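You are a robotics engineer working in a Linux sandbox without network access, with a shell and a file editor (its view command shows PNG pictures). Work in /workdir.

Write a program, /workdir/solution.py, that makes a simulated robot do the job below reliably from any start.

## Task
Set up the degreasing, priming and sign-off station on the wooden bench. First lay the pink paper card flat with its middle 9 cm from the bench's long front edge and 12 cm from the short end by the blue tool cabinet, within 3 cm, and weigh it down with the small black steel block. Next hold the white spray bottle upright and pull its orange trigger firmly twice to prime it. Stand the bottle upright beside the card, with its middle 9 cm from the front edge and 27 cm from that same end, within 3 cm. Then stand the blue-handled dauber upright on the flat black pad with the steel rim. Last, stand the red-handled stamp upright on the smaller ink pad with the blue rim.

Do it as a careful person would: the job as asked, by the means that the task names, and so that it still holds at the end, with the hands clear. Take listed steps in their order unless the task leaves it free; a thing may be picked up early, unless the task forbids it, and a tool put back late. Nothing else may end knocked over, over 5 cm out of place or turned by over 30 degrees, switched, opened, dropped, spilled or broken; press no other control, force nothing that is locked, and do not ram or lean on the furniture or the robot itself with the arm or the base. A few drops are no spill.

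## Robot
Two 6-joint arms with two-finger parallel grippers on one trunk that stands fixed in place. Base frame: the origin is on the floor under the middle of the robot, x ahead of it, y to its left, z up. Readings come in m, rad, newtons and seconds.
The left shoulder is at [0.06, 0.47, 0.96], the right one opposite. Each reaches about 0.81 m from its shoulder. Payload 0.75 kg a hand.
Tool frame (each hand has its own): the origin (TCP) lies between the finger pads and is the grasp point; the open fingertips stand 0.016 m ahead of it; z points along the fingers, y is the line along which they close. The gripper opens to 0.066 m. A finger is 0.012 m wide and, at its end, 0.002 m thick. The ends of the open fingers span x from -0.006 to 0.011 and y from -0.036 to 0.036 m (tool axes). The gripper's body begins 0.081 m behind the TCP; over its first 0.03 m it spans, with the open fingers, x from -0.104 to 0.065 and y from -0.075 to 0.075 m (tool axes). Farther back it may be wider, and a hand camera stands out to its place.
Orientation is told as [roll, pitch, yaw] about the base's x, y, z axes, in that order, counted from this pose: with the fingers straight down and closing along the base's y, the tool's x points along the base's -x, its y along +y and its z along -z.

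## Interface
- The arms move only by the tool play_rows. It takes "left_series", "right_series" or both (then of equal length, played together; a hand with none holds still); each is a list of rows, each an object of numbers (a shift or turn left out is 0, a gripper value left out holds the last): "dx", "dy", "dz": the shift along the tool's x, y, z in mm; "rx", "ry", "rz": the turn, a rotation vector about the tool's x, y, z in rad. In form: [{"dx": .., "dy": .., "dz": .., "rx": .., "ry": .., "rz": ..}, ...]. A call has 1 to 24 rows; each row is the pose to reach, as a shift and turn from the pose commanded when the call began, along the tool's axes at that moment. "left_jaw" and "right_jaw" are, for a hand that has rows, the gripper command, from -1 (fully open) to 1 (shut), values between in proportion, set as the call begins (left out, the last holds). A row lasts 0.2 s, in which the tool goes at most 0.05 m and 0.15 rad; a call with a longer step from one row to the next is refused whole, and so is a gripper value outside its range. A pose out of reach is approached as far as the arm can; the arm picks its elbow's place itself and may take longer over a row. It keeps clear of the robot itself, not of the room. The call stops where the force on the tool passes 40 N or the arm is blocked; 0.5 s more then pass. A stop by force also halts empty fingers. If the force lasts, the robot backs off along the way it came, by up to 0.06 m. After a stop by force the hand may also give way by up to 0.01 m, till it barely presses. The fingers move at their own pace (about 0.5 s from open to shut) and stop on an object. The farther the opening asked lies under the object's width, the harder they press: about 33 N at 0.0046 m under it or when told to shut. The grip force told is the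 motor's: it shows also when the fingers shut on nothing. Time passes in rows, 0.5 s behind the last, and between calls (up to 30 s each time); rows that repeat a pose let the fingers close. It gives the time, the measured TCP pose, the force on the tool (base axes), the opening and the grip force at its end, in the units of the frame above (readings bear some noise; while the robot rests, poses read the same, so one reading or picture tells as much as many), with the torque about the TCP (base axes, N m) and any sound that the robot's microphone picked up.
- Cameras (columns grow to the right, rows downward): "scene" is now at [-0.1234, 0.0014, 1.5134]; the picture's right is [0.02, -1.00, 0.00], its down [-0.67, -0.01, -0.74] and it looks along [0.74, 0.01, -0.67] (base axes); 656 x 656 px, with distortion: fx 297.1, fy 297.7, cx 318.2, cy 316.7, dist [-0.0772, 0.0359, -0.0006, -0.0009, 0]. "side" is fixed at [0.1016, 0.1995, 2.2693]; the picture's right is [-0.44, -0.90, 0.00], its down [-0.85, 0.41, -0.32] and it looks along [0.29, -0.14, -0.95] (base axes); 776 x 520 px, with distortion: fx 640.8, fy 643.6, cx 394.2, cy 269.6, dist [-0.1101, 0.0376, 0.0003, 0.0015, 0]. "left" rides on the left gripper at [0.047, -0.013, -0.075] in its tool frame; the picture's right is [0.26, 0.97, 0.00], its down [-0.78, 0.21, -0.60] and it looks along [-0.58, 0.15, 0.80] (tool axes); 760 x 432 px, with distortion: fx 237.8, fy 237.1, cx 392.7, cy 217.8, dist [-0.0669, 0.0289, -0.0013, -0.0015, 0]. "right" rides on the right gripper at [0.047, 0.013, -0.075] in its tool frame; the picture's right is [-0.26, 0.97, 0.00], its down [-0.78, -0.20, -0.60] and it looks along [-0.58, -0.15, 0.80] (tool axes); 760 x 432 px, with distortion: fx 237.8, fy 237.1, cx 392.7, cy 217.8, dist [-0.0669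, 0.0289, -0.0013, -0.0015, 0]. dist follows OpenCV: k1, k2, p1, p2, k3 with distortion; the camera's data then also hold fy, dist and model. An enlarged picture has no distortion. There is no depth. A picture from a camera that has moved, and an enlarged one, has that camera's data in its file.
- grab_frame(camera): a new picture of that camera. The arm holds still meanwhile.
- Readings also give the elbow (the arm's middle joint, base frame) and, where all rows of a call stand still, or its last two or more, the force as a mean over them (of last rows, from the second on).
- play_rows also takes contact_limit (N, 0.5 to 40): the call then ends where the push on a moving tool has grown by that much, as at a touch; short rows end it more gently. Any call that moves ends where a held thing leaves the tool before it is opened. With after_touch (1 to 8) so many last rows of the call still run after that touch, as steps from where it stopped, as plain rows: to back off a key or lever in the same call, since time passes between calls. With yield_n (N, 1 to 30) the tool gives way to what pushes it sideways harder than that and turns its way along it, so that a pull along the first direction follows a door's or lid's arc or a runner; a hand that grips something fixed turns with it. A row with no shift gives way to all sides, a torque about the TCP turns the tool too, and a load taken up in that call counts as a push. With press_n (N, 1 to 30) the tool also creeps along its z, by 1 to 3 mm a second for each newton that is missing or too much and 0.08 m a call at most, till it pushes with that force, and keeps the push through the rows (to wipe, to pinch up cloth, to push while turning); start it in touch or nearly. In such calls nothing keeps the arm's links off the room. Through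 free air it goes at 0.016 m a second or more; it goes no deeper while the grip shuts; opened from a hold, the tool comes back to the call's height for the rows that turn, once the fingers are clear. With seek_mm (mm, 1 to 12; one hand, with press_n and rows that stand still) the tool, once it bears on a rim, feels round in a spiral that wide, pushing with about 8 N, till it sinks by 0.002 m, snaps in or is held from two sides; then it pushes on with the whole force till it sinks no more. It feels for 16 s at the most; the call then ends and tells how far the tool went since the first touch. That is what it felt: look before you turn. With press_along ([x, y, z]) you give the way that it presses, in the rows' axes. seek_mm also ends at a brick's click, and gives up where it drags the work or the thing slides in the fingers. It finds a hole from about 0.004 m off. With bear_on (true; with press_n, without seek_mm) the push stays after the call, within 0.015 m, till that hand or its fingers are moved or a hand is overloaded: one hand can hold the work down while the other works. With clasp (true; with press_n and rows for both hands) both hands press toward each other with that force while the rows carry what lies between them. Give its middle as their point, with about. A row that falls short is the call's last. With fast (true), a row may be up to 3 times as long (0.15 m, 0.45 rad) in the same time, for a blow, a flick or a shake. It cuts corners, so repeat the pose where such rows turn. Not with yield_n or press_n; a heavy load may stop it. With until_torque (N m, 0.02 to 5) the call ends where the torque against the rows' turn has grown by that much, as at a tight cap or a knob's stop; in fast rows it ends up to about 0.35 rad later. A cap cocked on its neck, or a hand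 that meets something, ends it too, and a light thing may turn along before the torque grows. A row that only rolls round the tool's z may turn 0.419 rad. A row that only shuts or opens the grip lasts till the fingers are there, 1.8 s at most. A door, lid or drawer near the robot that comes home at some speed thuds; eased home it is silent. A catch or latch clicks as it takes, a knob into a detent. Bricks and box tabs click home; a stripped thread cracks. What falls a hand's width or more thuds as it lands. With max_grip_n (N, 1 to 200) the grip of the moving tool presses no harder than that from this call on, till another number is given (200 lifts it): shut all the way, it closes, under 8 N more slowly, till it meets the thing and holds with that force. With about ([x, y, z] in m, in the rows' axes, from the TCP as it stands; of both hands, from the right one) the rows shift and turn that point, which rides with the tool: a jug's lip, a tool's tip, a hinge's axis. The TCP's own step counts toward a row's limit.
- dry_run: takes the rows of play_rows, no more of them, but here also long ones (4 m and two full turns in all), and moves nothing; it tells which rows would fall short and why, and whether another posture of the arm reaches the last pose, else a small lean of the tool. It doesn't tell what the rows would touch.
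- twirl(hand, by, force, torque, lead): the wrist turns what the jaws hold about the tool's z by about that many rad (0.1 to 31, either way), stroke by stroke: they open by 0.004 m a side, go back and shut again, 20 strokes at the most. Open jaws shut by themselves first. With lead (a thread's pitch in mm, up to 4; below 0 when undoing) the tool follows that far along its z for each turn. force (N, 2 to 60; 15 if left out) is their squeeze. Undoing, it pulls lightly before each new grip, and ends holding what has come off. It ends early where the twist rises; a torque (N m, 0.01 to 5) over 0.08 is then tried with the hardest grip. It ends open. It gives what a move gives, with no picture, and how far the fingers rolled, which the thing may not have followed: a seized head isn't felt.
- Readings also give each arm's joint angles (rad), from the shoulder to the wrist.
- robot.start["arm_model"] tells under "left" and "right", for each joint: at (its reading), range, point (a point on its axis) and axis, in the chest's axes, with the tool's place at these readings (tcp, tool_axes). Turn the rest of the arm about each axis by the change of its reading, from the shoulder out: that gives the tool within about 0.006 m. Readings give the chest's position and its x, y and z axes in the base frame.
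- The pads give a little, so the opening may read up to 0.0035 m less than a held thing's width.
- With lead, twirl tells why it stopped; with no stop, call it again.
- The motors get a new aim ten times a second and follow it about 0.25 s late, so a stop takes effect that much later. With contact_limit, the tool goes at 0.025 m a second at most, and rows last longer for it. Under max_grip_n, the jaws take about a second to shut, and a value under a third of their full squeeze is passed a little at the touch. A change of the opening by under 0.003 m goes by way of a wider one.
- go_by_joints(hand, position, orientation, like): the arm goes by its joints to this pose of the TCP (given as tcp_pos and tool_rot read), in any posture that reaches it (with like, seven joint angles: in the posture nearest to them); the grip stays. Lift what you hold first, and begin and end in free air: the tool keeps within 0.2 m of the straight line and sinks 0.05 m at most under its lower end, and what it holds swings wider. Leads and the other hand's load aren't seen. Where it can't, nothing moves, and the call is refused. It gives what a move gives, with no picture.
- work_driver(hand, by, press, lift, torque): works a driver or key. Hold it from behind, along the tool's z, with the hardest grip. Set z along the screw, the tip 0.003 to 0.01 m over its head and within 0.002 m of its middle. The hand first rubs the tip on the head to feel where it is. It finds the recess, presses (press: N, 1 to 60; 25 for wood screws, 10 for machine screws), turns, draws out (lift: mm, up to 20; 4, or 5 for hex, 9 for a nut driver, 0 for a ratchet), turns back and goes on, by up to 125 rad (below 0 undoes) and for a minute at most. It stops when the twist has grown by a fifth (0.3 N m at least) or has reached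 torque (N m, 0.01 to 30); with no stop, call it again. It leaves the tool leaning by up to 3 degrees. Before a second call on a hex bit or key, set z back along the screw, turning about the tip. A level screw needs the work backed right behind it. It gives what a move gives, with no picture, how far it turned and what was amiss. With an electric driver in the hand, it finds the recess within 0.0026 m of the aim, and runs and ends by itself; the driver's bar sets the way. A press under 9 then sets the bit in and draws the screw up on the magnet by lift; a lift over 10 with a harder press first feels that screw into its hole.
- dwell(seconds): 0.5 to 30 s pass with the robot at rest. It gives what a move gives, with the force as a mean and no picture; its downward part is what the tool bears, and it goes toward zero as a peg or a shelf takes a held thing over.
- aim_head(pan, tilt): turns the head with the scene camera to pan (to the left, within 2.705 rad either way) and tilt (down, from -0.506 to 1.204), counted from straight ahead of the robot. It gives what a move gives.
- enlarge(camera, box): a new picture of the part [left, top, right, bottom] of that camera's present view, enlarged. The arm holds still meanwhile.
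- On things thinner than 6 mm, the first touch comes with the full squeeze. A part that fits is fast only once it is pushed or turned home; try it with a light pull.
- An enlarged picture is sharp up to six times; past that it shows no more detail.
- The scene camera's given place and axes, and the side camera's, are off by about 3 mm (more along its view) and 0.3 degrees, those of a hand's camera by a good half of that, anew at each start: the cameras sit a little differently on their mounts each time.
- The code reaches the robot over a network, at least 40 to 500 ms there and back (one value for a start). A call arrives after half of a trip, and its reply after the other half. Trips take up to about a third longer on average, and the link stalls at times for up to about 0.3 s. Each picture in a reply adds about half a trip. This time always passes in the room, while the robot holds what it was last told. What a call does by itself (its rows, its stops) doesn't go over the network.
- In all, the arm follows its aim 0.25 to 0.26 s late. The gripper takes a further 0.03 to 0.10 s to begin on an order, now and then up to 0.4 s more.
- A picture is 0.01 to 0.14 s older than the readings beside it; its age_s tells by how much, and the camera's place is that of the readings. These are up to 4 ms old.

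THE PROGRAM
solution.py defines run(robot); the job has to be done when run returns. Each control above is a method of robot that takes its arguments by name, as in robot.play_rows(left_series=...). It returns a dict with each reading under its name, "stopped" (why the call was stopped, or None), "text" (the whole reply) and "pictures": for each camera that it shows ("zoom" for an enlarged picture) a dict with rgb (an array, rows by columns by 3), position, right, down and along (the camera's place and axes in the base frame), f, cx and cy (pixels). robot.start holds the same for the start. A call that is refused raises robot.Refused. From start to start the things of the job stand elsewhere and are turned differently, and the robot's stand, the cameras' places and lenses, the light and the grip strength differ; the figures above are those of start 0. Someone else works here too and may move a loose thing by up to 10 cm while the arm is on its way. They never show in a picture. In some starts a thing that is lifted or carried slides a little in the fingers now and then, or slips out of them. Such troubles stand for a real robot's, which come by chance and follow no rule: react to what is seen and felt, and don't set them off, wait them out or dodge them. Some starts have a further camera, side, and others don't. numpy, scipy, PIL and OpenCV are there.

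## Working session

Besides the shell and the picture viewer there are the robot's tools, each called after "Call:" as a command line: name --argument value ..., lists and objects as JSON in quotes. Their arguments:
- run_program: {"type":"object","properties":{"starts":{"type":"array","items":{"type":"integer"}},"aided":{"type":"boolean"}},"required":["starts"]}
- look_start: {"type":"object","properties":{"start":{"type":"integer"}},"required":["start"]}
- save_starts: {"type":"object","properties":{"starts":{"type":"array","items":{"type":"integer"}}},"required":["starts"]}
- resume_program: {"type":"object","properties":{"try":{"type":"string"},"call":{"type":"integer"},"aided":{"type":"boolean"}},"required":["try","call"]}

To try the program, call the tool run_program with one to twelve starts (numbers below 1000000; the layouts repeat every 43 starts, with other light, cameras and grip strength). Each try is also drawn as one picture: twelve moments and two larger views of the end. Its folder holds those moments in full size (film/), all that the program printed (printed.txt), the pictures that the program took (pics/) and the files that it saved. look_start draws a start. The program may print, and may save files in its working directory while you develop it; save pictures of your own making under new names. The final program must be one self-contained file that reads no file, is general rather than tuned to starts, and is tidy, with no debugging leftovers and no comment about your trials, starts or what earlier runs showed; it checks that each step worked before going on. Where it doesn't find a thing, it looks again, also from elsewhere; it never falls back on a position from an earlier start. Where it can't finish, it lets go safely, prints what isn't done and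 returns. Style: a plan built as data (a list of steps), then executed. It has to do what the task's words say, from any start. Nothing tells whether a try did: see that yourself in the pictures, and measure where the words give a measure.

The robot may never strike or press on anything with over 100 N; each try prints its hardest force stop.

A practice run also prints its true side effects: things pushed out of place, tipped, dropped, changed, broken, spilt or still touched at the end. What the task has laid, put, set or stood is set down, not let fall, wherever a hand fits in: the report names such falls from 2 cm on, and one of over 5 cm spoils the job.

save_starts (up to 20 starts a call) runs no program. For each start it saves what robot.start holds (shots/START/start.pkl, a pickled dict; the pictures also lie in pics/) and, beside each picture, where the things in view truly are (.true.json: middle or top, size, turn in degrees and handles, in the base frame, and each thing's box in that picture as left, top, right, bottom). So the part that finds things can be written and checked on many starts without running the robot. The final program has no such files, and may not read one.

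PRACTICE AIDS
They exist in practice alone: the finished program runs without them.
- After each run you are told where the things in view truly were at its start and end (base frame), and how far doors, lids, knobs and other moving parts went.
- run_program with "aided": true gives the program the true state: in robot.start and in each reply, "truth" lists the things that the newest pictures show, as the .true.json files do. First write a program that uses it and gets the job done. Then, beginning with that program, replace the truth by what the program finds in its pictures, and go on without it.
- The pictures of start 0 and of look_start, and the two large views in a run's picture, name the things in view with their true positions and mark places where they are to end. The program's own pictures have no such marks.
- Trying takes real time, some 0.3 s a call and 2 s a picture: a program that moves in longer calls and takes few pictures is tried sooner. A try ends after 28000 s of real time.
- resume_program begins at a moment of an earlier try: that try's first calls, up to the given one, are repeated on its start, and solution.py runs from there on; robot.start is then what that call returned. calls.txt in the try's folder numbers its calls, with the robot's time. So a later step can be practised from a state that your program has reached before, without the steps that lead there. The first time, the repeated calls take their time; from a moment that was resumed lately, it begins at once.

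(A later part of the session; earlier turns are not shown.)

```bash
cd /workdir; cat dev/p3_things.py
```

```text
# ---------------------------------------------------------------- things

PLAIN_COLOURS = ("drab", "white")


@dataclass(eq=False)
class Thing:
    """A loose thing, described in its own frame, whose origin is the middle of its foot.

    parts: (colour, convex hull), from the bottom up.  boxes: (x range, y range, z range) that bound it.
    mark: (colour, height, width) of the patch by which it is first spotted.
    first_seen: where it stood at first.  home: where it is to go back to, once the robot has taken it.
    """
    name: str
    parts: list
    boxes: list
    mark: tuple
    symmetry: float = np.pi
    pose: Pose = None
    first_seen: Pose = None
    home: Pose = None

    def __post_init__(self):
        self.points = np.vstack([hull for _, hull in self.parts])
        self.height = self.points[:, 2].max()
        self.radius = length(self.points[:, :2]).max()
        self.flat, self.tall = self.height < 0.02, self.height > 0.2
        step = 0.012 if self.flat else 0.025
        self.skin = np.vstack([corners(*(np.linspace(low, high, int((high - low) / step) + 2) for low, high in box))
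                               for box in self.boxes])

    def hulls(self, pose=None):
        return [(pose or self.pose).apply(hull) for _, hull in self.parts]

    def blocks(self, pose=None):
        return [Block.spanning(pose or self.pose, *box) for box in self.boxes]

    def foot(self, pose=None):
        return Block.spanning(pose or self.pose, *self.boxes[0])

    def least_turn(self, start, end):
        """The smallest turn after which the thing at the pose `start` looks as it does at `end`."""
        return (end.yaw - start.yaw + self.symmetry / 2) % self.symmetry - self.symmetry / 2


@dataclass
class Block:
    """A box that the arms must keep out of."""
    pose: Pose
    half: np.ndarray

    @staticmethod
    def spanning(frame, *ranges):
        return Block(frame * Pose(np.mean(ranges, axis=1)), np.ptp(ranges, axis=1) / 2)

    def distance(self, points):
        beyond = np.abs((points - self.pose.p) @ self.pose.R) - self.half
        return length(np.maximum(beyond, 0)) + np.minimum(beyond.max(-1), 0)

    def spacing(self, other):
        """The gap between two upright boxes seen from above; below zero, how far they overlap."""
        axes = np.hstack([self.pose.R[:2, :2], other.pose.R[:2, :2]])
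        extent = sum(np.abs(axes.T @ box.pose.R[:2, :2]) @ box.half[:2] for box in (self, other))
        return (np.abs((other.pose.p - self.pose.p)[:2] @ axes) - extent).max()


def centred(size_x, size_y, bottom, top):
    return (-size_x / 2, size_x / 2), (-size_y / 2, size_y / 2), (bottom, top)


def profile(outline, width):
    """A flat part of the bottle, from its outline in x and z."""
    return np.array([(x, y, z) for x, z in outline for y in (-width / 2, width / 2)])


def make_things():
    things = [
        Thing("card", [("pink", slab(0.127, 0.076, 0, 0.001))], [centred(0.127, 0.076, 0, 0.002)],
              ("pink", 0.001, 0.06)),
        Thing("bottle",
              [("white", rings((0, 0.047, 0.024), (0.01, 0.053, 0.029), (0.105, 0.053, 0.029), (0.13, 0.043, 0.026),
                               (0.186, 0.014))),
               ("white", rings((0.186, 0.0135), (0.213, 0.0135))),
               ("orange", profile([(0.030, 0.248), (0.040, 0.248), (0.047, 0.225), (0.040, 0.225)], 0.012)),
               ("orange", profile([(0.040, 0.225), (0.047, 0.225), (0.044, 0.201), (0.038, 0.201)], 0.012)),
               ("orange", rings((0.211, 0.0165), (0.229, 0.0165))),
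               ("orange", rings((0.229, 0.011), (0.24, 0.011))),
               ("orange", profile([(0.044, 0.251), (0.058, 0.251), (0.058, 0.267), (0.044, 0.267)], 0.016)),
               ("white", profile([(-0.042, 0.23), (-0.035, 0.262), (-0.027, 0.269), (0.044, 0.27), (0.044, 0.248)],
                                 0.026))],
              [centred(0.106, 0.058, 0, 0.13), centred(0.076, 0.048, 0.13, 0.16), centred(0.05, 0.036, 0.16, 0.185),
               centred(0.03, 0.03, 0.185, 0.23), ((0.034, 0.047), (-0.007, 0.007), (0.2, 0.25)),
               ((-0.042, 0.058), (-0.014, 0.014), (0.232, 0.27))],
              ("orange", 0.22, 0.024), symmetry=2 * np.pi),
        Thing("stamp",
              [("drab", slab(0.062, 0.03, 0, 0.022, 0.003)), ("red", rings((0.022, 0.0075), (0.058, 0.0075))),
               ("red", rings((0.055, 0.008), (0.061, 0.013), (0.071, 0.013), (0.077, 0.007)))],
              [centred(0.062, 0.03, 0, 0.023), centred(0.015, 0.015, 0.023, 0.056),
               centred(0.024, 0.024, 0.056, 0.078)],
              ("red", 0.066, 0.02)),
        Thing("dauber",
              [("drab", np.vstack([slab(0.038, 0.028, 0, 0.011), slab(0.042, 0.032, 0.011, 0.02, 0.001)])),
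               ("blue", rings((0.02, 0.0108), (0.078, 0.0108), (0.083, 0.007)))],
              [centred(0.042, 0.032, 0, 0.022), centred(0.021, 0.021, 0.022, 0.085)], ("blue", 0.07, 0.018)),
        Thing("ink pad",
              [("blue", slab(0.09, 0.06, 0.001, 0.01, 0.003)), ("drab", slab(0.08, 0.05, 0.012, 0.013))],
              [centred(0.09, 0.06, 0, 0.014)], ("blue", 0.01, 0.09)),
        Thing("primer pad",
              [(None, slab(0.1, 0.08, 0.001, 0.014, 0.003)), ("drab", slab(0.092, 0.072, 0.014, 0.019))],
              [centred(0.1, 0.08, 0, 0.019)], ("dark", 0.018, 0.07)),
        Thing("block",
              [("drab", np.vstack([slab(0.04, 0.03, 0.003, 0.022, 0.003), slab(0.034, 0.024, 0, 0.025)]))],
              [centred(0.04, 0.03, 0, 0.025)], ("dark", 0.014, 0.028)),
    ]
    return {thing.name: thing for thing in things}


class Silhouette:
    """Compares the picture around one place with how a thing would look there."""
    PIXELS = 26000

    def __init__(self, view, thing, pose, bench, others=(), slack=0.02):
        self.thing, self.eye = thing, view.pose.p
        offsets = pose.apply(thing.points) - self.eye
        along = unit(unit(offsets).mean(0))
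        right = unit(np.cross(pose.R[:, 2] + [1e-3, 0, 0], along))
        self.axes = np.column_stack([right, np.cross(along, right), along])
        local = offsets @ self.axes
        depth = np.maximum(local[:, 2:], 0.03)
        self.low = np.clip(((local[:, :2] - slack) / depth).min(0), -1.5, 0)
        span = np.clip(((local[:, :2] + slack) / depth).max(0), 0, 1.5) - self.low
        self.focal = np.sqrt(self.PIXELS / span.prod())
        u, v = np.meshgrid(*(low + np.arange(int(size * self.focal)) / self.focal for low, size in zip(self.low, span)))
        rays = np.stack([u, v, np.ones_like(u)], -1) @ self.axes.T
        self.colours, self.seen = view.balanced(self.eye + rays)
        behind = bench.inverse().apply(self.eye + rays * (bench.p[2] - self.eye[2]) / np.minimum(rays[..., 2:], -1e-3))
        self.on_bench = (behind[..., 0] > 0.002) & (behind[..., 1] > 0.002) & (behind[..., 0] < OVEN_FRONT - 0.005)
        self.nearest = np.full(u.shape, np.inf, np.float32)
        hulls = [hull for other in others if other.height > 0.005 for hull in other.hulls()]
        for hull in sorted(hulls, key=self.range_of, reverse=True):
            self.paint(self.nearest, hull, self.range_of(hull))
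        self.cues, self.telling = [], []
        self.gains = np.zeros((len(thing.parts) + 1, *u.shape), np.float32)
        for gain, (colour, hull) in zip(self.gains[1:], thing.parts):
            self.cues.append(cue(colour, self.colours) if colour else np.full(u.shape, 0.5))
            visible = self.seen & (self.nearest > self.range_of(pose.apply(hull)) + (0.2 if thing.flat else 0.0))
            gain[:] = (2 * self.cues[-1] - 1) * visible
            if colour in PLAIN_COLOURS:
                visible &= self.on_bench & np.isinf(self.nearest)
                gain[:] = 0.5 * np.where(visible, gain, np.minimum(gain, 0))
            self.telling.append(visible)
        self.index = np.arange(u.size)
        ranges = [self.range_of(hull) for hull in thing.hulls(pose)]
        self.order = range(len(ranges)) if thing.flat else np.argsort(ranges)[::-1].tolist()

    def range_of(self, hull):
        return float(length(hull.mean(0) - self.eye))

    def paint(self, image, hull, value):
        local = (hull - self.eye) @ self.axes
        if local[:, 2].min() > 0.005:
            pixels = np.clip((local[:, :2] / local[:, 2:] - self.low) * self.focal, -3e3, 3e3)
            cv2.fillConvexPoly(image, cv2.convexHull((pixels * 16).astype(np.int32)), value, shift=4)

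    def labels(self, pose):
        labels = np.zeros(self.seen.shape, np.uint8)
        hulls = self.thing.hulls(pose)
        for number in self.order:
            self.paint(labels, hulls[number], number + 1)
        return labels

    def score(self, pose):
        return self.gains.ravel()[self.labels(pose).ravel() * np.int64(self.index.size) + self.index].sum()

    def climb(self, pose, twists, scales, reach=0.06):
        """Tries the twists, in ever smaller steps, for as long as they make the thing fit better."""
        start, best = pose.p, self.score(pose)
        moves = [sign * twist for twist in twists for sign in (1, -1)]
        for scale in scales:
            for _ in range(12):
                before = best
                for move in moves:
                    trial = pose.nudged(move * scale)
                    score = self.score(trial) if length(trial.p - start) < reach else -np.inf
                    if score > best:
                        best, pose = score, trial
                if best == before:
                    break
        return best, pose

    def sighting(self, pose):
        labels = self.labels(pose)
        samples = {}
        for number, (colour, _) in enumerate(self.thing.parts):
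            values = self.cues[number][(labels == number + 1) & self.telling[number]]
            samples[colour] = np.r_[samples.get(colour, []), values]
        area = max((labels > 0).sum(), 1)
        shares = [values.mean() for colour, values in samples.items() if colour and len(values) > 0.04 * area]
        halo = (cv2.dilate(labels, np.ones((17, 17))) > 0) & (cv2.dilate(labels, np.ones((7, 7))) == 0)
        halo &= self.seen & np.isinf(self.nearest) & (self.on_bench | (self.thing.mark[0] != "dark"))
        spill = cue(self.thing.mark[0], self.colours[halo]).mean() if halo.sum() > 20 else 0.0
        shown = sum(map(len, samples.values()))
        breadth = np.sqrt(shown) / self.focal * length(pose.p - self.eye)
        return Sighting(pose, min(shares, default=0.0) - spill, shown / area, breadth)


@dataclass
class Sighting:
    """A pose, how well the thing there explains the picture (1 at best), and what part of it is in view.

    `breadth` is the side of a square that is as large as that part looks.
    """
    pose: Pose
    fit: float
    in_view: float
    breadth: float


SLIDES = np.array([[1, 0, 0, 0, 0, 0], [0, 1, 0, 0, 0, 0], [0.7, 0.7, 0, 0, 0, 0], [0.7, -0.7, 0, 0, 0, 0],
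                   [0, 0, 0, 0, 0, 30]]) * 0.001


def fit_thing(view, thing, guess, bench, others, any_turn=False):
    """Where near the guess the thing best fits the picture.

    A view from beside a tall thing does not tell how far off it is, nor a flat thing's corner which way round it lies.
    """
    slides = SLIDES
    if thing.tall and view.pose.p[2] < guess.p[2] + 2 * thing.height:
        slides = np.array([np.r_[unit(np.cross(UP, guess.p - view.pose.p)) * 0.001, 0, 0, 0], SLIDES[-1]])
    silhouette = Silhouette(view, thing, guess, bench, others)
    turns, reach = (0.0,), 0.03
    if any_turn:
        turns, reach = np.arange(0, thing.symmetry, np.pi / 4), 0.06
    elif thing.flat and silhouette.sighting(guess).in_view > 0.6:
        turns = 0.0, np.pi / 2
    starts = [silhouette.climb(guess.nudged(np.r_[0, 0, 0, UP * angle]), slides, (8, 3), reach) for angle in turns]
    pose = max(starts, key=lambda start: start[0])[1]
    pose = upright(pose.p, guess.yaw + thing.least_turn(guess, pose))
    silhouette = Silhouette(view, thing, pose, bench, others, slack=0.012)
    return silhouette.sighting(silhouette.climb(pose, slides, (3, 1.2, 0.5), 0.012)[1])


def spot(view, thing, bench, others):
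    """Places where the picture shows a patch like the thing's mark: near its old place, if that is known."""
    colour, height, width = thing.mark
    cell = 0.003
    xs, ys = np.arange(-0.03, 0.33, cell), np.arange(-0.01, 0.98, cell)
    points = level_grid(bench.shifted(UP * height), xs, ys)
    colours, seen = view.covered([hull for other in others for hull in other.hulls()], 2).balanced(points)
    like = cue(colour, colours) * seen
    size = int(width / cell) | 1
    strength = cv2.blur(like, (size, size)) - 0.7 * cv2.blur(like, (2 * size + 1, 2 * size + 1))
    strength[(xs < 0.0) | (xs > 0.32)] = strength[:, ys < 0.005] = 0
    if thing.pose:
        strength[length((points - thing.pose.p)[..., :2]) > 0.15] = 0
    places = []
    while len(places) < 4 and strength.max() > 0.04:
        place = points[np.unravel_index(strength.argmax(), strength.shape)]
        places.append(place - UP * height)
        strength[length(points - place) < max(width, 0.03)] = 0
    return places
```

```bash
cd /workdir; cat dev/p4_arm.py
```

```text
# ---------------------------------------------------------------- arms

OPEN = 0.066
FINGERTIP = np.array([0.003, 0.0, 0.016])
RIGHT_CAMERA = np.array([0.047, 0.0127, -0.0755])
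# Cross-sections of a finger: z, x from, x to, thickness.
FINGER_SECTIONS = ((0.016, -0.002, 0.008, 0.002), (-0.037, -0.017, 0.028, 0.027), (-0.06, -0.021, 0.032, 0.032),
                   (-0.075, -0.024, 0.034, 0.032))
# Spheres that bound the hand: x, y, z, radius. A finger's y counts from its pad.
FINGER_SPHERES = np.array(
    [(0.003, 0.002, 0.013, 0.003), (0.003, 0.0045, 0.004, 0.005)]
    + [(x, r, z, r) for z, r, xs in ((-0.008, 0.006, (-0.002, 0.009)), (-0.022, 0.008, (-0.005, 0.014)),
                                     (-0.038, 0.011, (-0.007, 0.018)), (-0.058, 0.012, (-0.011, 0.004, 0.02)))
       for x in xs])
HAND_SPHERES = np.array(
    [(x, y, -0.09, 0.022) for x in (-0.012, 0.018) for y in (-0.06, -0.03, 0.0, 0.03, 0.06)]
    + [(0.049, y, -0.083, 0.018) for y in (-0.013, 0.013)]
    + [(-0.088, 0, -0.125, 0.036), (-0.045, 0, -0.12, 0.022)]
    + [(0, 0, -0.125, 0.032), (0, 0, -0.16, 0.035), (0, 0, -0.2, 0.042)])


def finger_spheres(gap):
    one = FINGER_SPHERES + [0, gap / 2, 0, 0]
    return np.vstack([one, one * [1, -1, 1, 1]])


def finger_hulls(gap):
    return [np.vstack([corners((low, high), (side * gap / 2, side * (gap / 2 + thickness)), (z,))
                       for z, low, high, thickness in FINGER_SECTIONS]) for side in (1, -1)]


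def tool_turn(heading, tilt, camera_on_top):
    """The fingers lean `tilt` from straight down toward `heading` and close along a level line."""
    return turn(UP * heading) @ turn([0, -tilt, 0]) @ FINGERS_DOWN @ turn(UP * np.pi * camera_on_top)


def between(start, end, step=0.004):
    """A stack of poses along the straight line from start to end, both included."""
    twist = start.twist_to(end)
    twists = np.linspace(0, twist, int(max(length(twist[:3]), 0.2 * length(twist[3:])) / step) + 2)
    return Pose(start.p + twists[:, :3], turn(twists[:, 3:]) @ start.R)


class Link:
    """The robot's controls, its arms, its latest readings, and the number of clicks that it has heard."""

    def __init__(self, robot):
        self.robot, self.readings, self.clicks = robot, robot.start, 0
        self.arms = {side: Arm(self, side) for side in ("left", "right")}

    def call(self, control, **arguments):
        try:
            reply = getattr(self.robot, control)(**arguments)
        except self.robot.Refused as refusal:
            raise Trouble(f"{control} was refused: {refusal}") from refusal
        if "left_tcp_pos" in reply:
            self.readings = reply
        self.clicks += str(reply.get("heard")).count("click")
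        return reply

    def picture(self, camera, box=None):
        if box is None:
            return View(self.call("grab_frame", camera=camera)["pictures"][camera])
        return View(self.call("enlarge", camera=camera, box=box)["pictures"]["zoom"])


class Arm:
    """One arm. Its joints and poses are the true ones: the readings, put right by what its camera has shown."""
    LOW = np.array([-0.9, -0.75, 0.5, -2.6, 0.22, -2.96])
    HIGH = np.array([1.7, 1.15, 2.4, 2.6, 1.85, 2.96])
    FRICTION_LAG = np.array([3, 12, 8, 5, 4, 4.5]) * 0.001
    GIVE = np.array([0.0, 5.5, 6, 20, 12, 0.0]) * 0.001
    REST = np.array([-0.3, -0.6, 1.85, 0.0, 1.6, 0.0])

    def __init__(self, link, side):
        self.link, self.side = link, side
        self.mirror = np.diag([1.0, -1.0 if side == "left" else 1.0, 1.0])
        start = link.readings
        model = start["arm_model"][side]
        _, shoulder, _, elbow, _, wrist, _ = np.array(model["point"])
        self.shoulder = shoulder + start["chest position"]
        self.upper, self.fore = length(elbow - shoulder), length(wrist - elbow)
        self.hand = length(model["tcp"] - wrist)
        self.crook = np.arccos(unit(elbow - shoulder) @ unit(wrist - elbow)) - model["at"][3]
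        self.mount = Pose(self.mirror @ RIGHT_CAMERA, self.read_pose().R.T @ View(start["pictures"][side]).pose.R)
        self.error = np.zeros(9)
        self.error_spread = np.diag(np.repeat([0.012, 0.04, 0.006], 3) ** 2)
        self.command, self.slack = self.joints, np.zeros(6)
        self.last_fix, self.camera_ys = np.full(6, np.inf), []
        self.wood = WOOD_TINT * 230
        self.held, self.grip, self.held_gap, self.slid = None, None, 0.0, 0.0

    # Kinematics. The left arm is the mirror image of the right one.

    def chain(self, joints):
        """Elbow, wrist and tool places from the shoulder, and the tool's axes, for one or many sets of joints."""
        q = np.atleast_2d(joints)
        forearm = Rotation.from_euler("ZY", np.c_[q[:, 0], q[:, 1] + q[:, 2]])
        elbow = Rotation.from_euler("ZY", np.c_[q[:, 0], q[:, 1] - self.crook]).apply(UP * self.upper)
        wrist = elbow + forearm.apply(UP * self.fore)
        axes = (forearm * Rotation.from_euler("ZYZ", q[:, 3:])).as_matrix()
        tcp = wrist + axes[:, :, 2] * self.hand
        return elbow @ self.mirror, wrist @ self.mirror, tcp @ self.mirror, self.mirror @ axes @ self.mirror

    def bare_pose(self, joints):
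        _, _, tcp, axes = self.chain(joints)
        return Pose(self.shoulder + tcp[0], axes[0])

    def bare_joints(self, poses):
        """One set of joints for each pose of a stack."""
        axes = self.mirror @ poses.R.reshape(-1, 3, 3) @ self.mirror
        wrist = (poses.p - self.shoulder) @ self.mirror - self.hand * axes[:, :, 2]
        reach = length(wrist)
        bend = np.arccos(np.clip((reach ** 2 - self.upper ** 2 - self.fore ** 2) / (2 * self.upper * self.fore), -1, 1))
        heading = np.arctan2(wrist[:, 1], wrist[:, 0])
        lean = (np.arccos(wrist[:, 2] / reach)
                - np.arctan2(self.fore * np.sin(bend), self.upper + self.fore * np.cos(bend)))
        w = Rotation.from_euler("ZY", np.c_[heading, lean + bend]).inv().as_matrix() @ axes
        return np.c_[heading, lean + self.crook, bend - self.crook, np.arctan2(w[:, 1, 2], w[:, 0, 2]),
                     np.arccos(np.clip(w[:, 2, 2], -1, 1)), np.arctan2(w[:, 2, 1], -w[:, 2, 0])]

    def pose_at(self, joints):
        return self.bare_pose(joints).shifted(self.error[6:])

    def joints_for(self, poses):
        return self.bare_joints(poses.shifted(-self.error[6:]))

    def rates(self, joints):
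        """The tool's twist for a turn of each joint."""
        here = self.bare_pose(joints)
        return np.array([here.twist_to(self.bare_pose(joints + step)) for step in np.eye(6) * 1e-4]).T / 1e-4

    def leeway(self, joints):
        """How far the joints are from the ends of their ranges."""
        read = joints - self.error[:6]
        return np.minimum(read - self.LOW, self.HIGH - read).min(-1)

    def trace(self, poses, leeway=-0.05):
        """The joints for a chain of poses, or None if the arm cannot follow it."""
        path = self.joints_for(poses)
        smooth = len(path) < 2 or np.abs(np.diff(path, axis=0)).max() < 0.5
        return path if smooth and self.leeway(path).min() > leeway else None

    def outward(self, poses, lean):
        """The poses, moved outward where needed so that the upper arm, now at `lean`, never rises under a load."""
        joints = self.joints_for(poses)
        wrists = self.chain(joints)[1]
        slant = np.maximum.accumulate(np.maximum(joints[:, 1], lean)) - self.crook
        drop = self.upper * np.cos(slant) - wrists[:, 2]
        reach = self.upper * np.sin(slant) + np.sqrt(np.maximum(self.fore ** 2 - drop ** 2, 0))
        return poses.shifted(wrists * [1, 1, 0] * (reach / length(wrists[:, :2]) - 1)[:, None])

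    def spheres(self, joints, extra=np.empty((0, 4))):
        """Middles and radii of spheres about the links, the hand and `extra` ones in the tool's frame."""
        elbow, wrist, tcp, axes = self.chain(joints)
        on_tool = np.vstack([HAND_SPHERES, extra])
        upper = elbow[:, None] * np.linspace(0.4, 0.8, 3)[:, None]
        fore = elbow[:, None] + (wrist - elbow)[:, None] * np.linspace(0, 0.85, 6)[:, None]
        middles = np.concatenate([upper, fore, tcp[:, None] + on_tool[:, :3] @ axes.transpose(0, 2, 1)], axis=1)
        return middles + self.shoulder + self.error[6:], np.r_[np.full(9, 0.048), on_tool[:, 3]]

    # Readings.

    def read_pose(self):
        readings = self.link.readings
        axes = Rotation.from_euler("xyz", readings[f"{self.side}_tool_rot"]).as_matrix() @ FINGERS_DOWN
        return Pose(np.array(readings[f"{self.side}_tcp_pos"]), axes)

    @property
    def joints(self):
        return self.bare_joints(self.read_pose())[0] + self.error[:6]

    @property
    def pose(self):
        return self.pose_at(self.joints)

    @property
    def gap(self):
        return max(self.link.readings[f"{self.side}_finger_gap"], 0.0)

    @property
    def at_rest(self):
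        return np.abs(self.joints - self.REST).max() < 0.2

    @property
    def strayed(self):
        """How far the joints have turned since a picture last showed where the hand is."""
        return np.abs(self.joints - self.last_fix).max()

    @property
    def sag(self):
        """By how much the joints' aims lead them, apart from friction: this is what bears a load."""
        return self.command - self.slack - (self.joints - self.error[:6])

    def friction_lag(self, joints):
        """By how much each joint trails its aim when it turns back, and when it turns forward."""
        back = -self.FRICTION_LAG
        back[1] = self.FRICTION_LAG[1] - np.clip(0.08 * length(self.chain(joints)[2][0, :2]), 0.024, 0.046)
        return back, self.FRICTION_LAG

    def bearing(self, weight):
        """The sag with which the arm bears this weight where it is now."""
        return weight * self.GIVE * self.rates(self.joints)[2]

    def track_load(self):
        """Keeps the held thing's pose up to date, and makes sure that it is still there."""
        thing = self.held
        if thing:
            thing.pose = self.pose * self.grip.inverse()
            if self.gap < 0.4 * self.held_gap:
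                self.held = None
                raise Trouble(f"the {thing.name} slipped out of the hand")

    def picture(self):
        """A picture from the hand, placed where the hand is thought to be."""
        view = self.link.picture(self.side)
        view.pose, view.wood = self.pose * self.mount, self.wood
        return view.covered([self.pose.apply(hull) for hull in finger_hulls(self.gap)])

    def align_camera(self, view):
        """Puts the camera's sideways place on the hand right, if the picture shows both fingertips' inner edges."""
        outward, edges = np.arange(-0.008, 0.006, 0.0002), []
        for side in 1, -1:
            lines = corners((0.001,), side * (self.gap / 2 + outward), (0.014, 0.012, 0.01)).reshape(-1, 3, 3)
            red = view.balanced(self.pose.apply(lines))[0][..., 0].mean(1)
            fall = red[:-8] - red[8:]
            if fall.max() < 0.15 or red[:fall.argmax() + 1].min() < 0.35:
                return
            edges.append(outward[fall.argmax() + 4])
        if -0.005 < sum(edges) < 0.001:
            self.camera_ys.append(self.mount.p[1] - (edges[0] - edges[1]) / 2)
            self.mount.p[1] = np.median(self.camera_ys)

    def look(self, grain, clutter):
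        """A picture from the hand, whose place is put right by the bench's grain if the picture shows enough of it.

        `clutter` are the hulls of things that may hide the bench.
        """
        view, joints, expected = self.picture(), self.joints, self.pose
        bare = view.covered(clutter)
        bare.balance_on(grain.bench)
        view.wood = self.wood = bare.wood
        self.align_camera(view)
        view.pose = bare.pose = expected * self.mount
        matched = grain.match(bare, expected)
        if matched is None:
            return view
        (found, covariance), travel = matched, np.minimum(np.abs(joints - self.last_fix), 1.0)
        spread = self.error_spread + np.diag(np.r_[(0.002 + 0.006 * travel) * [1, 1, 1, 2, 2, 2], [0.001] * 3] ** 2)
        rates = np.c_[self.rates(joints), np.eye(6, 3)]
        gain = spread @ rates.T @ np.linalg.inv(rates @ spread @ rates.T + covariance)
        self.error = self.error + gain @ expected.twist_to(found)
        self.error_spread, self.last_fix = spread - gain @ rates @ spread, self.joints
        self.track_load()
        return view.placed(self.pose * self.mount)

    # Moves.

    def play(self, path, speed=0.2, sag=None):
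        """Follows a path of joints from where the arm is. Gives the reason if it was stopped, else None.

        The aims lead the joints by their friction and by the present sag, which changes to `sag` if that is given.
        """
        path = np.vstack([self.joints, path]) - self.error[:6]
        _, _, tcp, axes = self.chain(path)
        turned = Rotation.from_matrix(axes[1:] @ axes[:-1].transpose(0, 2, 1)).magnitude()
        rows_needed = np.max([length(np.diff(tcp, axis=0)) / (0.2 * speed), turned / min(0.12, speed),
                              np.abs(np.diff(path, axis=0)).max(1) / 0.2], axis=0)
        progress = np.r_[0, np.cumsum(rows_needed + 1e-6)]
        count = max(int(progress[-1]) + 1, 2 if sag is None else 6)
        marks = np.linspace(0, progress[-1], count + 1)[1:]
        steps = np.array([np.interp(marks, progress, joint) for joint in path.T]).T
        for chunk in np.array_split(steps, (count + 21) // 22):
            previous, slack, aims = self.joints - self.error[:6], self.slack, [self.command]
            for step, lead in zip(chunk, np.linspace(self.sag, self.sag if sag is None else sag, len(chunk) + 1)[1:]):
                slack, previous = np.clip(slack + 6 * (step - previous), *self.friction_lag(step)), step
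                stride = self.bare_pose(aims[-1]).twist_to(self.bare_pose(step + lead + slack))
                parts = int(max(length(stride[:3]) / 0.046, length(stride[3:]) / 0.14)) + 1
                aims += list(np.linspace(aims[-1], step + lead + slack, parts + 1)[1:])
            for first in range(1, len(aims), 24):
                reason = self.send(aims[first:first + 24], slack)
                if reason:
                    return reason
        return None

    def send(self, aims, slack):
        """Plays one row for each set of joint aims. Gives the reason if the call was stopped, else None.

        A stop sets the aims of both arms to where they are.
        """
        origin = self.bare_pose(self.command).inverse()
        rows = [dict(zip(("dx", "dy", "dz", "rx", "ry", "rz"), np.r_[row.p * 1000, turn_vector(row.R)].tolist()))
                for row in (origin * self.bare_pose(aim) for aim in aims)]
        reply = self.link.call("play_rows", **{f"{self.side}_series": rows})
        reason = reply["stopped"] or next((key for key in reply if "out of reach" in key), None)
        self.command, self.slack = aims[-1], slack
        for arm in self.link.arms.values():
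            if reply["stopped"] or (reason and arm is self):
                arm.command, arm.slack = arm.joints - arm.error[:6], np.zeros(6)
        self.track_load()
        return reason

    def follow(self, path, speed=0.2, sag=None):
        reason = self.play(path, speed, sag)
        if reason:
            raise Trouble(f"the {self.side} arm was stopped: {reason}")

    def line_to(self, pose):
        path = self.trace(between(self.pose, pose), leeway=-0.08)
        if path is None:
            raise Trouble(f"the {self.side} arm cannot go straight there")
        return path[1:]

    def move(self, pose, speed=0.06, sag=None):
        self.follow(self.line_to(pose), speed, sag)

    def settle(self, pose, within, blocked_at=0.03):
        """Goes straight to the pose and corrects until it is that near, along x, y and z. Backs off if blocked."""
        start, sag = self.pose, self.sag
        for attempt in range(4):
            self.move(pose)
            miss = self.pose.p - pose.p
            if length(miss / within) < 1:
                return
            if length(miss) > blocked_at + 0.003 * attempt:
                self.move(start, sag=sag)
                raise Trouble(f"something is in the way of the {self.side} hand")

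    def set_gap(self, gap):
        self.link.call("play_rows", **{f"{self.side}_series": [{}], f"{self.side}_jaw": 1 - 2 * gap / OPEN})
```

```bash
cd /workdir; cat dev/p5_room.py
```

```text
# ---------------------------------------------------------------- the room

GOOD_FIT = 0.4
NOTABLE_SHIFT = 0.012
FREE_MARGIN = 0.025
SEEN, HIDDEN, GONE = "seen", "hidden", "gone"


class Room:
    """What is known of the bench and of the things on it, and where that leaves the arms free to go."""

    def __init__(self, robot):
        self.link = Link(robot)
        self.arms = self.link.arms
        self.things = make_things()
        self.head = View(robot.start["pictures"]["scene"])
        self.bench, self.grain = None, None
        self.fixed = [("trunk", Block.spanning(Pose(np.zeros(3)), *TRUNK))]
        self.random = np.random.default_rng(1)
        self.finished, self.given_up, self.setbacks, self.pulls = [], [], Counter(), 0

    def other(self, arm):
        return self.arms["left" if arm.side == "right" else "right"]

    def nearest_arm(self, place):
        return min(self.arms.values(), key=lambda arm: length(arm.shoulder - place))

    def holder(self, thing):
        return next((arm for arm in self.arms.values() if arm.held is thing), None)

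    def known(self, *but):
        """The things whose places are known."""
        return [thing for thing in self.things.values() if thing.pose is not None and thing not in but]

    def missing(self):
        return [thing for thing in self.things.values() if thing.pose is None]

    def loose(self, *but):
        return [thing for thing in self.known(*but) if not self.holder(thing)]

    def obstacles(self, *but):
        """Names and boxes of all that is in the room, apart from the arms."""
        return self.fixed + [(thing.name, block) for thing in self.known(*but) for block in thing.blocks()]

    # Looking.

    def zoom(self, points):
        """An enlarged picture of these points from the head, with the arms marked as hiding what is behind them."""
        pixels = self.head.project(points)
        half = np.clip(np.ptp(pixels, axis=0).max() / 2, 54, 320)
        middle = np.clip((pixels.min(0) + pixels.max(0)) / 2, half, np.array(self.head.rgb.shape[1::-1]) - half)
        view = self.link.picture("scene", [int(edge) for edge in (*(middle - half), *(middle + half))])
        for arm in self.arms.values():
            self.hide(view, arm)
        if self.bench:
            view.balance_on(self.bench)
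        return view

    @staticmethod
    def hide(view, arm):
        middles, radii = arm.spheres(arm.joints, finger_spheres(arm.gap))
        depths = (middles[0] - view.pose.p) @ view.pose.R[:, 2]
        for pixel, radius, depth in zip(view.project(middles[0]), radii + 0.012, depths):
            if depth > radius:
                cv2.circle(view.hidden, pixel.astype(int).tolist(), int(view.focal[0] * radius / depth), 1, -1)

    def zoom_on_bench(self, start=0.0, end=0.88):
        return self.zoom(self.bench.apply(corners((-0.02, 0.3), (start - 0.01, end), (0.0,))))

    def find_bench(self):
        for pan, tilt in (None, None), (0.0, 0.75), (-0.2, 0.85), (0.2, 0.65):
            if pan is not None:
                self.link.call("aim_head", pan=pan, tilt=tilt)
                self.head = self.link.picture("scene")
            try:
                return find_bench(self.zoom(corners(*WORK_SPACE)))
            except Trouble:
                continue
        raise Trouble("the bench was not found")

    def survey(self):
        """Draws both arms back, then finds the bench, maps its grain and finds the things."""
        for arm in self.arms.values():
            arm.follow([np.r_[arm.joints[0], arm.REST[1:]], arm.REST])
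        self.bench = self.find_bench()
        self.fixed += [(name, Block.spanning(self.bench, *ranges)) for name, ranges in FURNISHINGS.items()]
        self.grain = GrainMap(self.bench)
        self.take_stock()

    def take_stock(self):
        """With the arms drawn back, finds all things anew from the head, and from the hands what it does not show."""
        overview = self.zoom_on_bench()
        close_views = [self.zoom_on_bench(start, start + 0.3) for start in (0.0, 0.29, 0.58)]
        for view in (*close_views, overview):
            self.grain.add(view)
        for thing in self.loose():
            thing.pose = upright([*thing.pose.p[:2], self.support(thing, thing.pose.p)], thing.pose.yaw)
        for thing in [thing for thing in self.loose() if self.recheck(overview, thing) == GONE]:
            thing.pose = None
        for thing in self.missing():
            thing.pose = self.search(overview, thing)
        for view, thing in itertools.product(close_views, self.loose()):
            if view.sample(thing.pose.apply(thing.points)[None])[1].mean() > 0.7:
                self.recheck(view, thing)
        for thing in self.missing():
            self.scout(thing)
        for thing in self.known():
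            thing.first_seen = thing.first_seen or thing.pose

    def support(self, thing, place):
        """The height of whatever the thing would stand on at this place."""
        tops = [other.height for other in self.loose(thing)
                if other.flat and not thing.flat and other.foot().distance(np.r_[place[:2], other.pose.p[2]]) < 1e-3]
        return self.bench.p[2] + max(tops, default=0.0)

    def search(self, view, thing, least_fit=0.3):
        """The pose at which the picture shows the thing, near its old one if that is known; None if there is none."""
        others, sightings = self.known(thing), []
        for place in spot(view, thing, self.bench, others):
            guess = upright([*place[:2], self.support(thing, place)], 0.0)
            sighting = fit_thing(view, thing, guess, self.bench, others, any_turn=True)
            x, y, _ = self.bench.inverse().apply(sighting.pose.p)
            in_view = sighting.in_view > (0.2 if sighting.fit > 0.6 else 0.3)
            if 0 < x < OVEN_FRONT - 0.015 and y > 0 and in_view and sighting.fit > least_fit:
                sightings.append(sighting)
        return max(sightings, key=lambda sighting: sighting.fit * sighting.breadth).pose if sightings else None

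    def recheck(self, view, thing, refine=True):
        """Tells whether the thing is SEEN at about its place, HIDDEN, or GONE from there, and puts its place right.

        Without `refine`, its place is changed only if the picture plainly shows another.
        """
        others = self.known(thing)
        silhouette = Silhouette(view, thing, thing.pose, self.bench, others, slack=0.025)
        expected = silhouette.sighting(thing.pose)
        if expected.in_view < 0.1:
            return HIDDEN
        found = fit_thing(view, thing, thing.pose, self.bench, others)
        shift = length(found.pose.p - thing.pose.p)
        better = silhouette.score(thing.pose) < 0.7 * silhouette.score(found.pose)
        plain = min(expected.in_view, found.in_view) > 0.3
        if plain and found.fit > GOOD_FIT and shift < 0.028:
            notable = shift > NOTABLE_SHIFT or abs(np.sin(found.pose.yaw - thing.pose.yaw)) > 0.5
            if refine or (better and notable and not thing.tall):
                thing.pose = found.pose
            return SEEN
        if shift < 0.008 and max(expected.fit, found.fit) > GOOD_FIT:
            return SEEN if expected.fit > GOOD_FIT else HIDDEN
        if (expected.in_view > 0.2 and expected.fit < 0.2) or (plain and (better or found.fit < GOOD_FIT)):
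            return GONE
        return HIDDEN

    def track_down(self, thing, view=None, needed=True):
        """Checks the thing's place from the head and, if it is not there, looks for it nearby, also in this view."""
        overview = self.zoom_on_bench()
        sight = self.recheck(overview, thing)
        if sight == SEEN or (sight == HIDDEN and not view):
            return sight
        pose = self.search(overview, thing, 0.5) or (view and not thing.tall and self.search(view, thing, 0.5))
        if pose:
            thing.pose = pose
            return SEEN
        if needed or sight == GONE:
            thing.pose = None
            raise Trouble(f"the {thing.name} is no longer at its place")
        return HIDDEN

    def look(self, arm):
        return arm.look(self.grain, [hull for thing in self.known() for hull in thing.hulls()])

    def watch(self, arm, target=None, view=None):
        """Looks from the hand at what it holds and at what is near. Tells whether the target was seen.

        Raises Moved if one of the other things has changed its place.
        """
        view = view or self.look(arm)
        if arm.held and not arm.held.tall:
            self.measure_slide(view, arm)
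            view = view.covered(arm.held.hulls(arm.held.pose.shifted(-UP * arm.slid)), margin=8)
        sight = HIDDEN
        if target:
            sight = self.recheck(view, target)
            if sight == GONE:
                sight = self.track_down(target, view)
        for thing in self.loose(target):
            before = thing.pose.p
            if length(before - view.pose.p) < 0.32 and self.recheck(view, thing, refine=False) == GONE:
                self.track_down(thing, view, needed=False)
            if length(thing.pose.p - before) > NOTABLE_SHIFT:
                raise Moved(f"the {thing.name} is not where it was")
        return sight == SEEN

    def measure_slide(self, view, arm):
        """Notes how far the held thing has slid down in the fingers."""
        thing, slides = arm.held, np.arange(0, 0.025, 0.002)
        silhouette = Silhouette(view, thing, thing.pose, self.bench, self.known(thing), slack=0.03)
        scores = np.array([silhouette.score(thing.pose.shifted(-UP * slide)) for slide in slides])
        arm.slid = slides[np.argmax(scores >= scores.max() - 0.1 * abs(scores.max()))]

    def take_bearings(self, arm, joints):
        """Finds out where the hand truly is, from places near these joints that show it much of the bench."""
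        grain = self.grain.points[::12, ::12][self.grain.known[::12, ::12] > 0]
        view = arm.picture()
        trials = joints + self.random.uniform(-0.5, 0.5, (400, 6))
        trials = trials[(arm.leeway(trials) > 0.08) & (self.clearance(arm, trials, arm.gap) > 0.06)]
        shown = []
        for trial in trials:
            eye = arm.pose_at(trial) * arm.mount
            shown.append((view.placed(eye).sample(grain[None])[1] & (length(grain - eye.p) < 0.42)).sum())
        for trial in trials[np.argsort(shown)[:-4:-1]]:
            self.travel(arm, trial)
            self.look(arm)
            if arm.strayed < 0.1:
                return
        raise Trouble(f"the {arm.side} hand cannot tell where it is")

    def look_from(self, arm, joints):
        """Goes to these joints and looks from the hand, after taking bearings if need be."""
        for bearings_first in (False, True) if np.isfinite(arm.strayed) else (True,):
            if bearings_first:
                self.take_bearings(arm, joints)
            self.travel(arm, joints)
            view = self.look(arm)
            if arm.strayed < 0.6:
                return view
        raise Trouble(f"the {arm.side} hand cannot tell where it is")

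    def scout(self, thing):
        """Looks for a thing that the head does not show from the hands, high over the bench."""
        for along, heading in itertools.product((0.15, 0.4, 0.65), (0.0, 0.7, -0.7)):
            if thing.pose is not None:
                return
            vantage = Pose(self.bench.apply([0.03, along - 0.15 * heading, 0.33]), tool_turn(heading, 0.9, True))
            arm = self.nearest_arm(vantage.p)
            joints = arm.trace(vantage, 0.0)
            if joints is not None and self.clearance(arm, joints, OPEN)[0] > FREE_MARGIN:
                arm.set_gap(OPEN)
                self.travel(arm, joints[0])
                thing.pose = self.search(self.look(arm), thing, GOOD_FIT)
                self.park(arm)

    # Keeping clear.

    def clearance(self, arm, joints, gap, near=(), moved=None):
        """How far the arm keeps from everything at each set of joints.

        The fingers may come close to what `near` names. `moved` is a thing that will have left its present place.
        """
        middles, radii = arm.spheres(joints, finger_spheres(gap))
        body = len(radii) - 2 * len(FINGER_SPHERES)
        radii[:body] += 0.003
        clear = np.full(len(middles), np.inf)
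        for name, block in self.obstacles(moved, arm.held):
            part = slice(body if name in near else None)
            clear = np.minimum(clear, (block.distance(middles[:, part]) - radii[part]).min(1))
        other = self.other(arm)
        if not other.at_rest:
            theirs, their_radii = other.spheres(other.joints, finger_spheres(other.gap))
            apart = length(middles[:, :, None] - theirs[0]) - radii[:, None] - their_radii
            clear = np.minimum(clear, apart.min((1, 2)))
        return clear

    def route(self, arm, goal):
        """A free way for the empty hand to these joints, found by growing a tree from each end."""
        start, weights = arm.joints, np.array([0.5, 0.5, 0.4, 0.15, 0.2, 0.08])
        ends = np.array([start, goal])
        end_clearances = np.minimum(self.clearance(arm, ends, arm.gap) - 0.003, FREE_MARGIN)

        def is_free(a, b):
            path = np.linspace(a, b, int(length((b - a) * weights) / 0.012) + 2)
            from_ends = length((path[:, None] - ends) * weights)
            needed = np.minimum((end_clearances + 0.15 * from_ends).min(1), FREE_MARGIN)
            return (self.clearance(arm, path, arm.gap) > needed).all()

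        def branch(tree, index):
            return [] if index is None else branch(tree, tree[index][1]) + [tree[index][0]]

        def nearest(tree, joints):
            return int(np.argmin([length((node - joints) * weights) for node, _ in tree]))

        def seedling(root):
            """A tree whose first branch leads from a narrow place out into the open."""
            tree = [(root, None)]
            for _ in range(20):
                trials = tree[-1][0] + 0.02 * unit(self.random.normal(size=(80, 6))) / weights
                space = np.minimum(self.clearance(arm, trials, arm.gap), 2 * FREE_MARGIN) * (arm.leeway(trials) > 0)
                node = trials[np.argmax(space - 0.2 * length((trials - arm.REST) * weights))]
                if is_free(tree[-1][0], node):
                    tree.append((node, len(tree) - 1))
            return tree

        if is_free(start, goal):
            return np.linspace(start, goal, 8)[1:]
        trees, path = (seedling(start), seedling(goal)), None
        for count in range(600):
            tree, far_tree = trees[count % 2], trees[1 - count % 2]
            aim = np.clip(ends[self.random.integers(2)] + self.random.normal(size=6) * [0.4, 0.5, 0.4, 0.7, 0.5, 0.7],
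                          arm.LOW + 0.1, arm.HIGH - 0.1)
            index = nearest(tree, aim)
            stride = aim - tree[index][0]
            node = tree[index][0] + stride * min(1.0, self.random.uniform(0.04, 0.25) / length(stride * weights))
            if is_free(tree[index][0], node):
                tree.append((node, index))
                far_index = nearest(far_tree, node)
                if is_free(node, far_tree[far_index][0]):
                    path = branch(tree, len(tree) - 1) + branch(far_tree, far_index)[::-1]
                    path = path[::-1] if count % 2 else path
                    break
        if path is None:
            raise Trouble(f"no free way was found for the {arm.side} arm")
        path = np.vstack([np.linspace(a, b, 8) for a, b in zip(path, path[1:])])
        for _ in range(40):
            i, j = np.sort(self.random.choice(len(path), 2, replace=False))
            if is_free(path[i], path[j]):
                path[i:j + 1] = np.linspace(path[i], path[j], j - i + 1)
        return path[1:]

    def travel(self, arm, goal):
        if np.abs(arm.joints - goal).max() > 0.06:
            arm.follow(self.route(arm, goal))

    def park(self, arm):
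        self.travel(arm, arm.REST)
```

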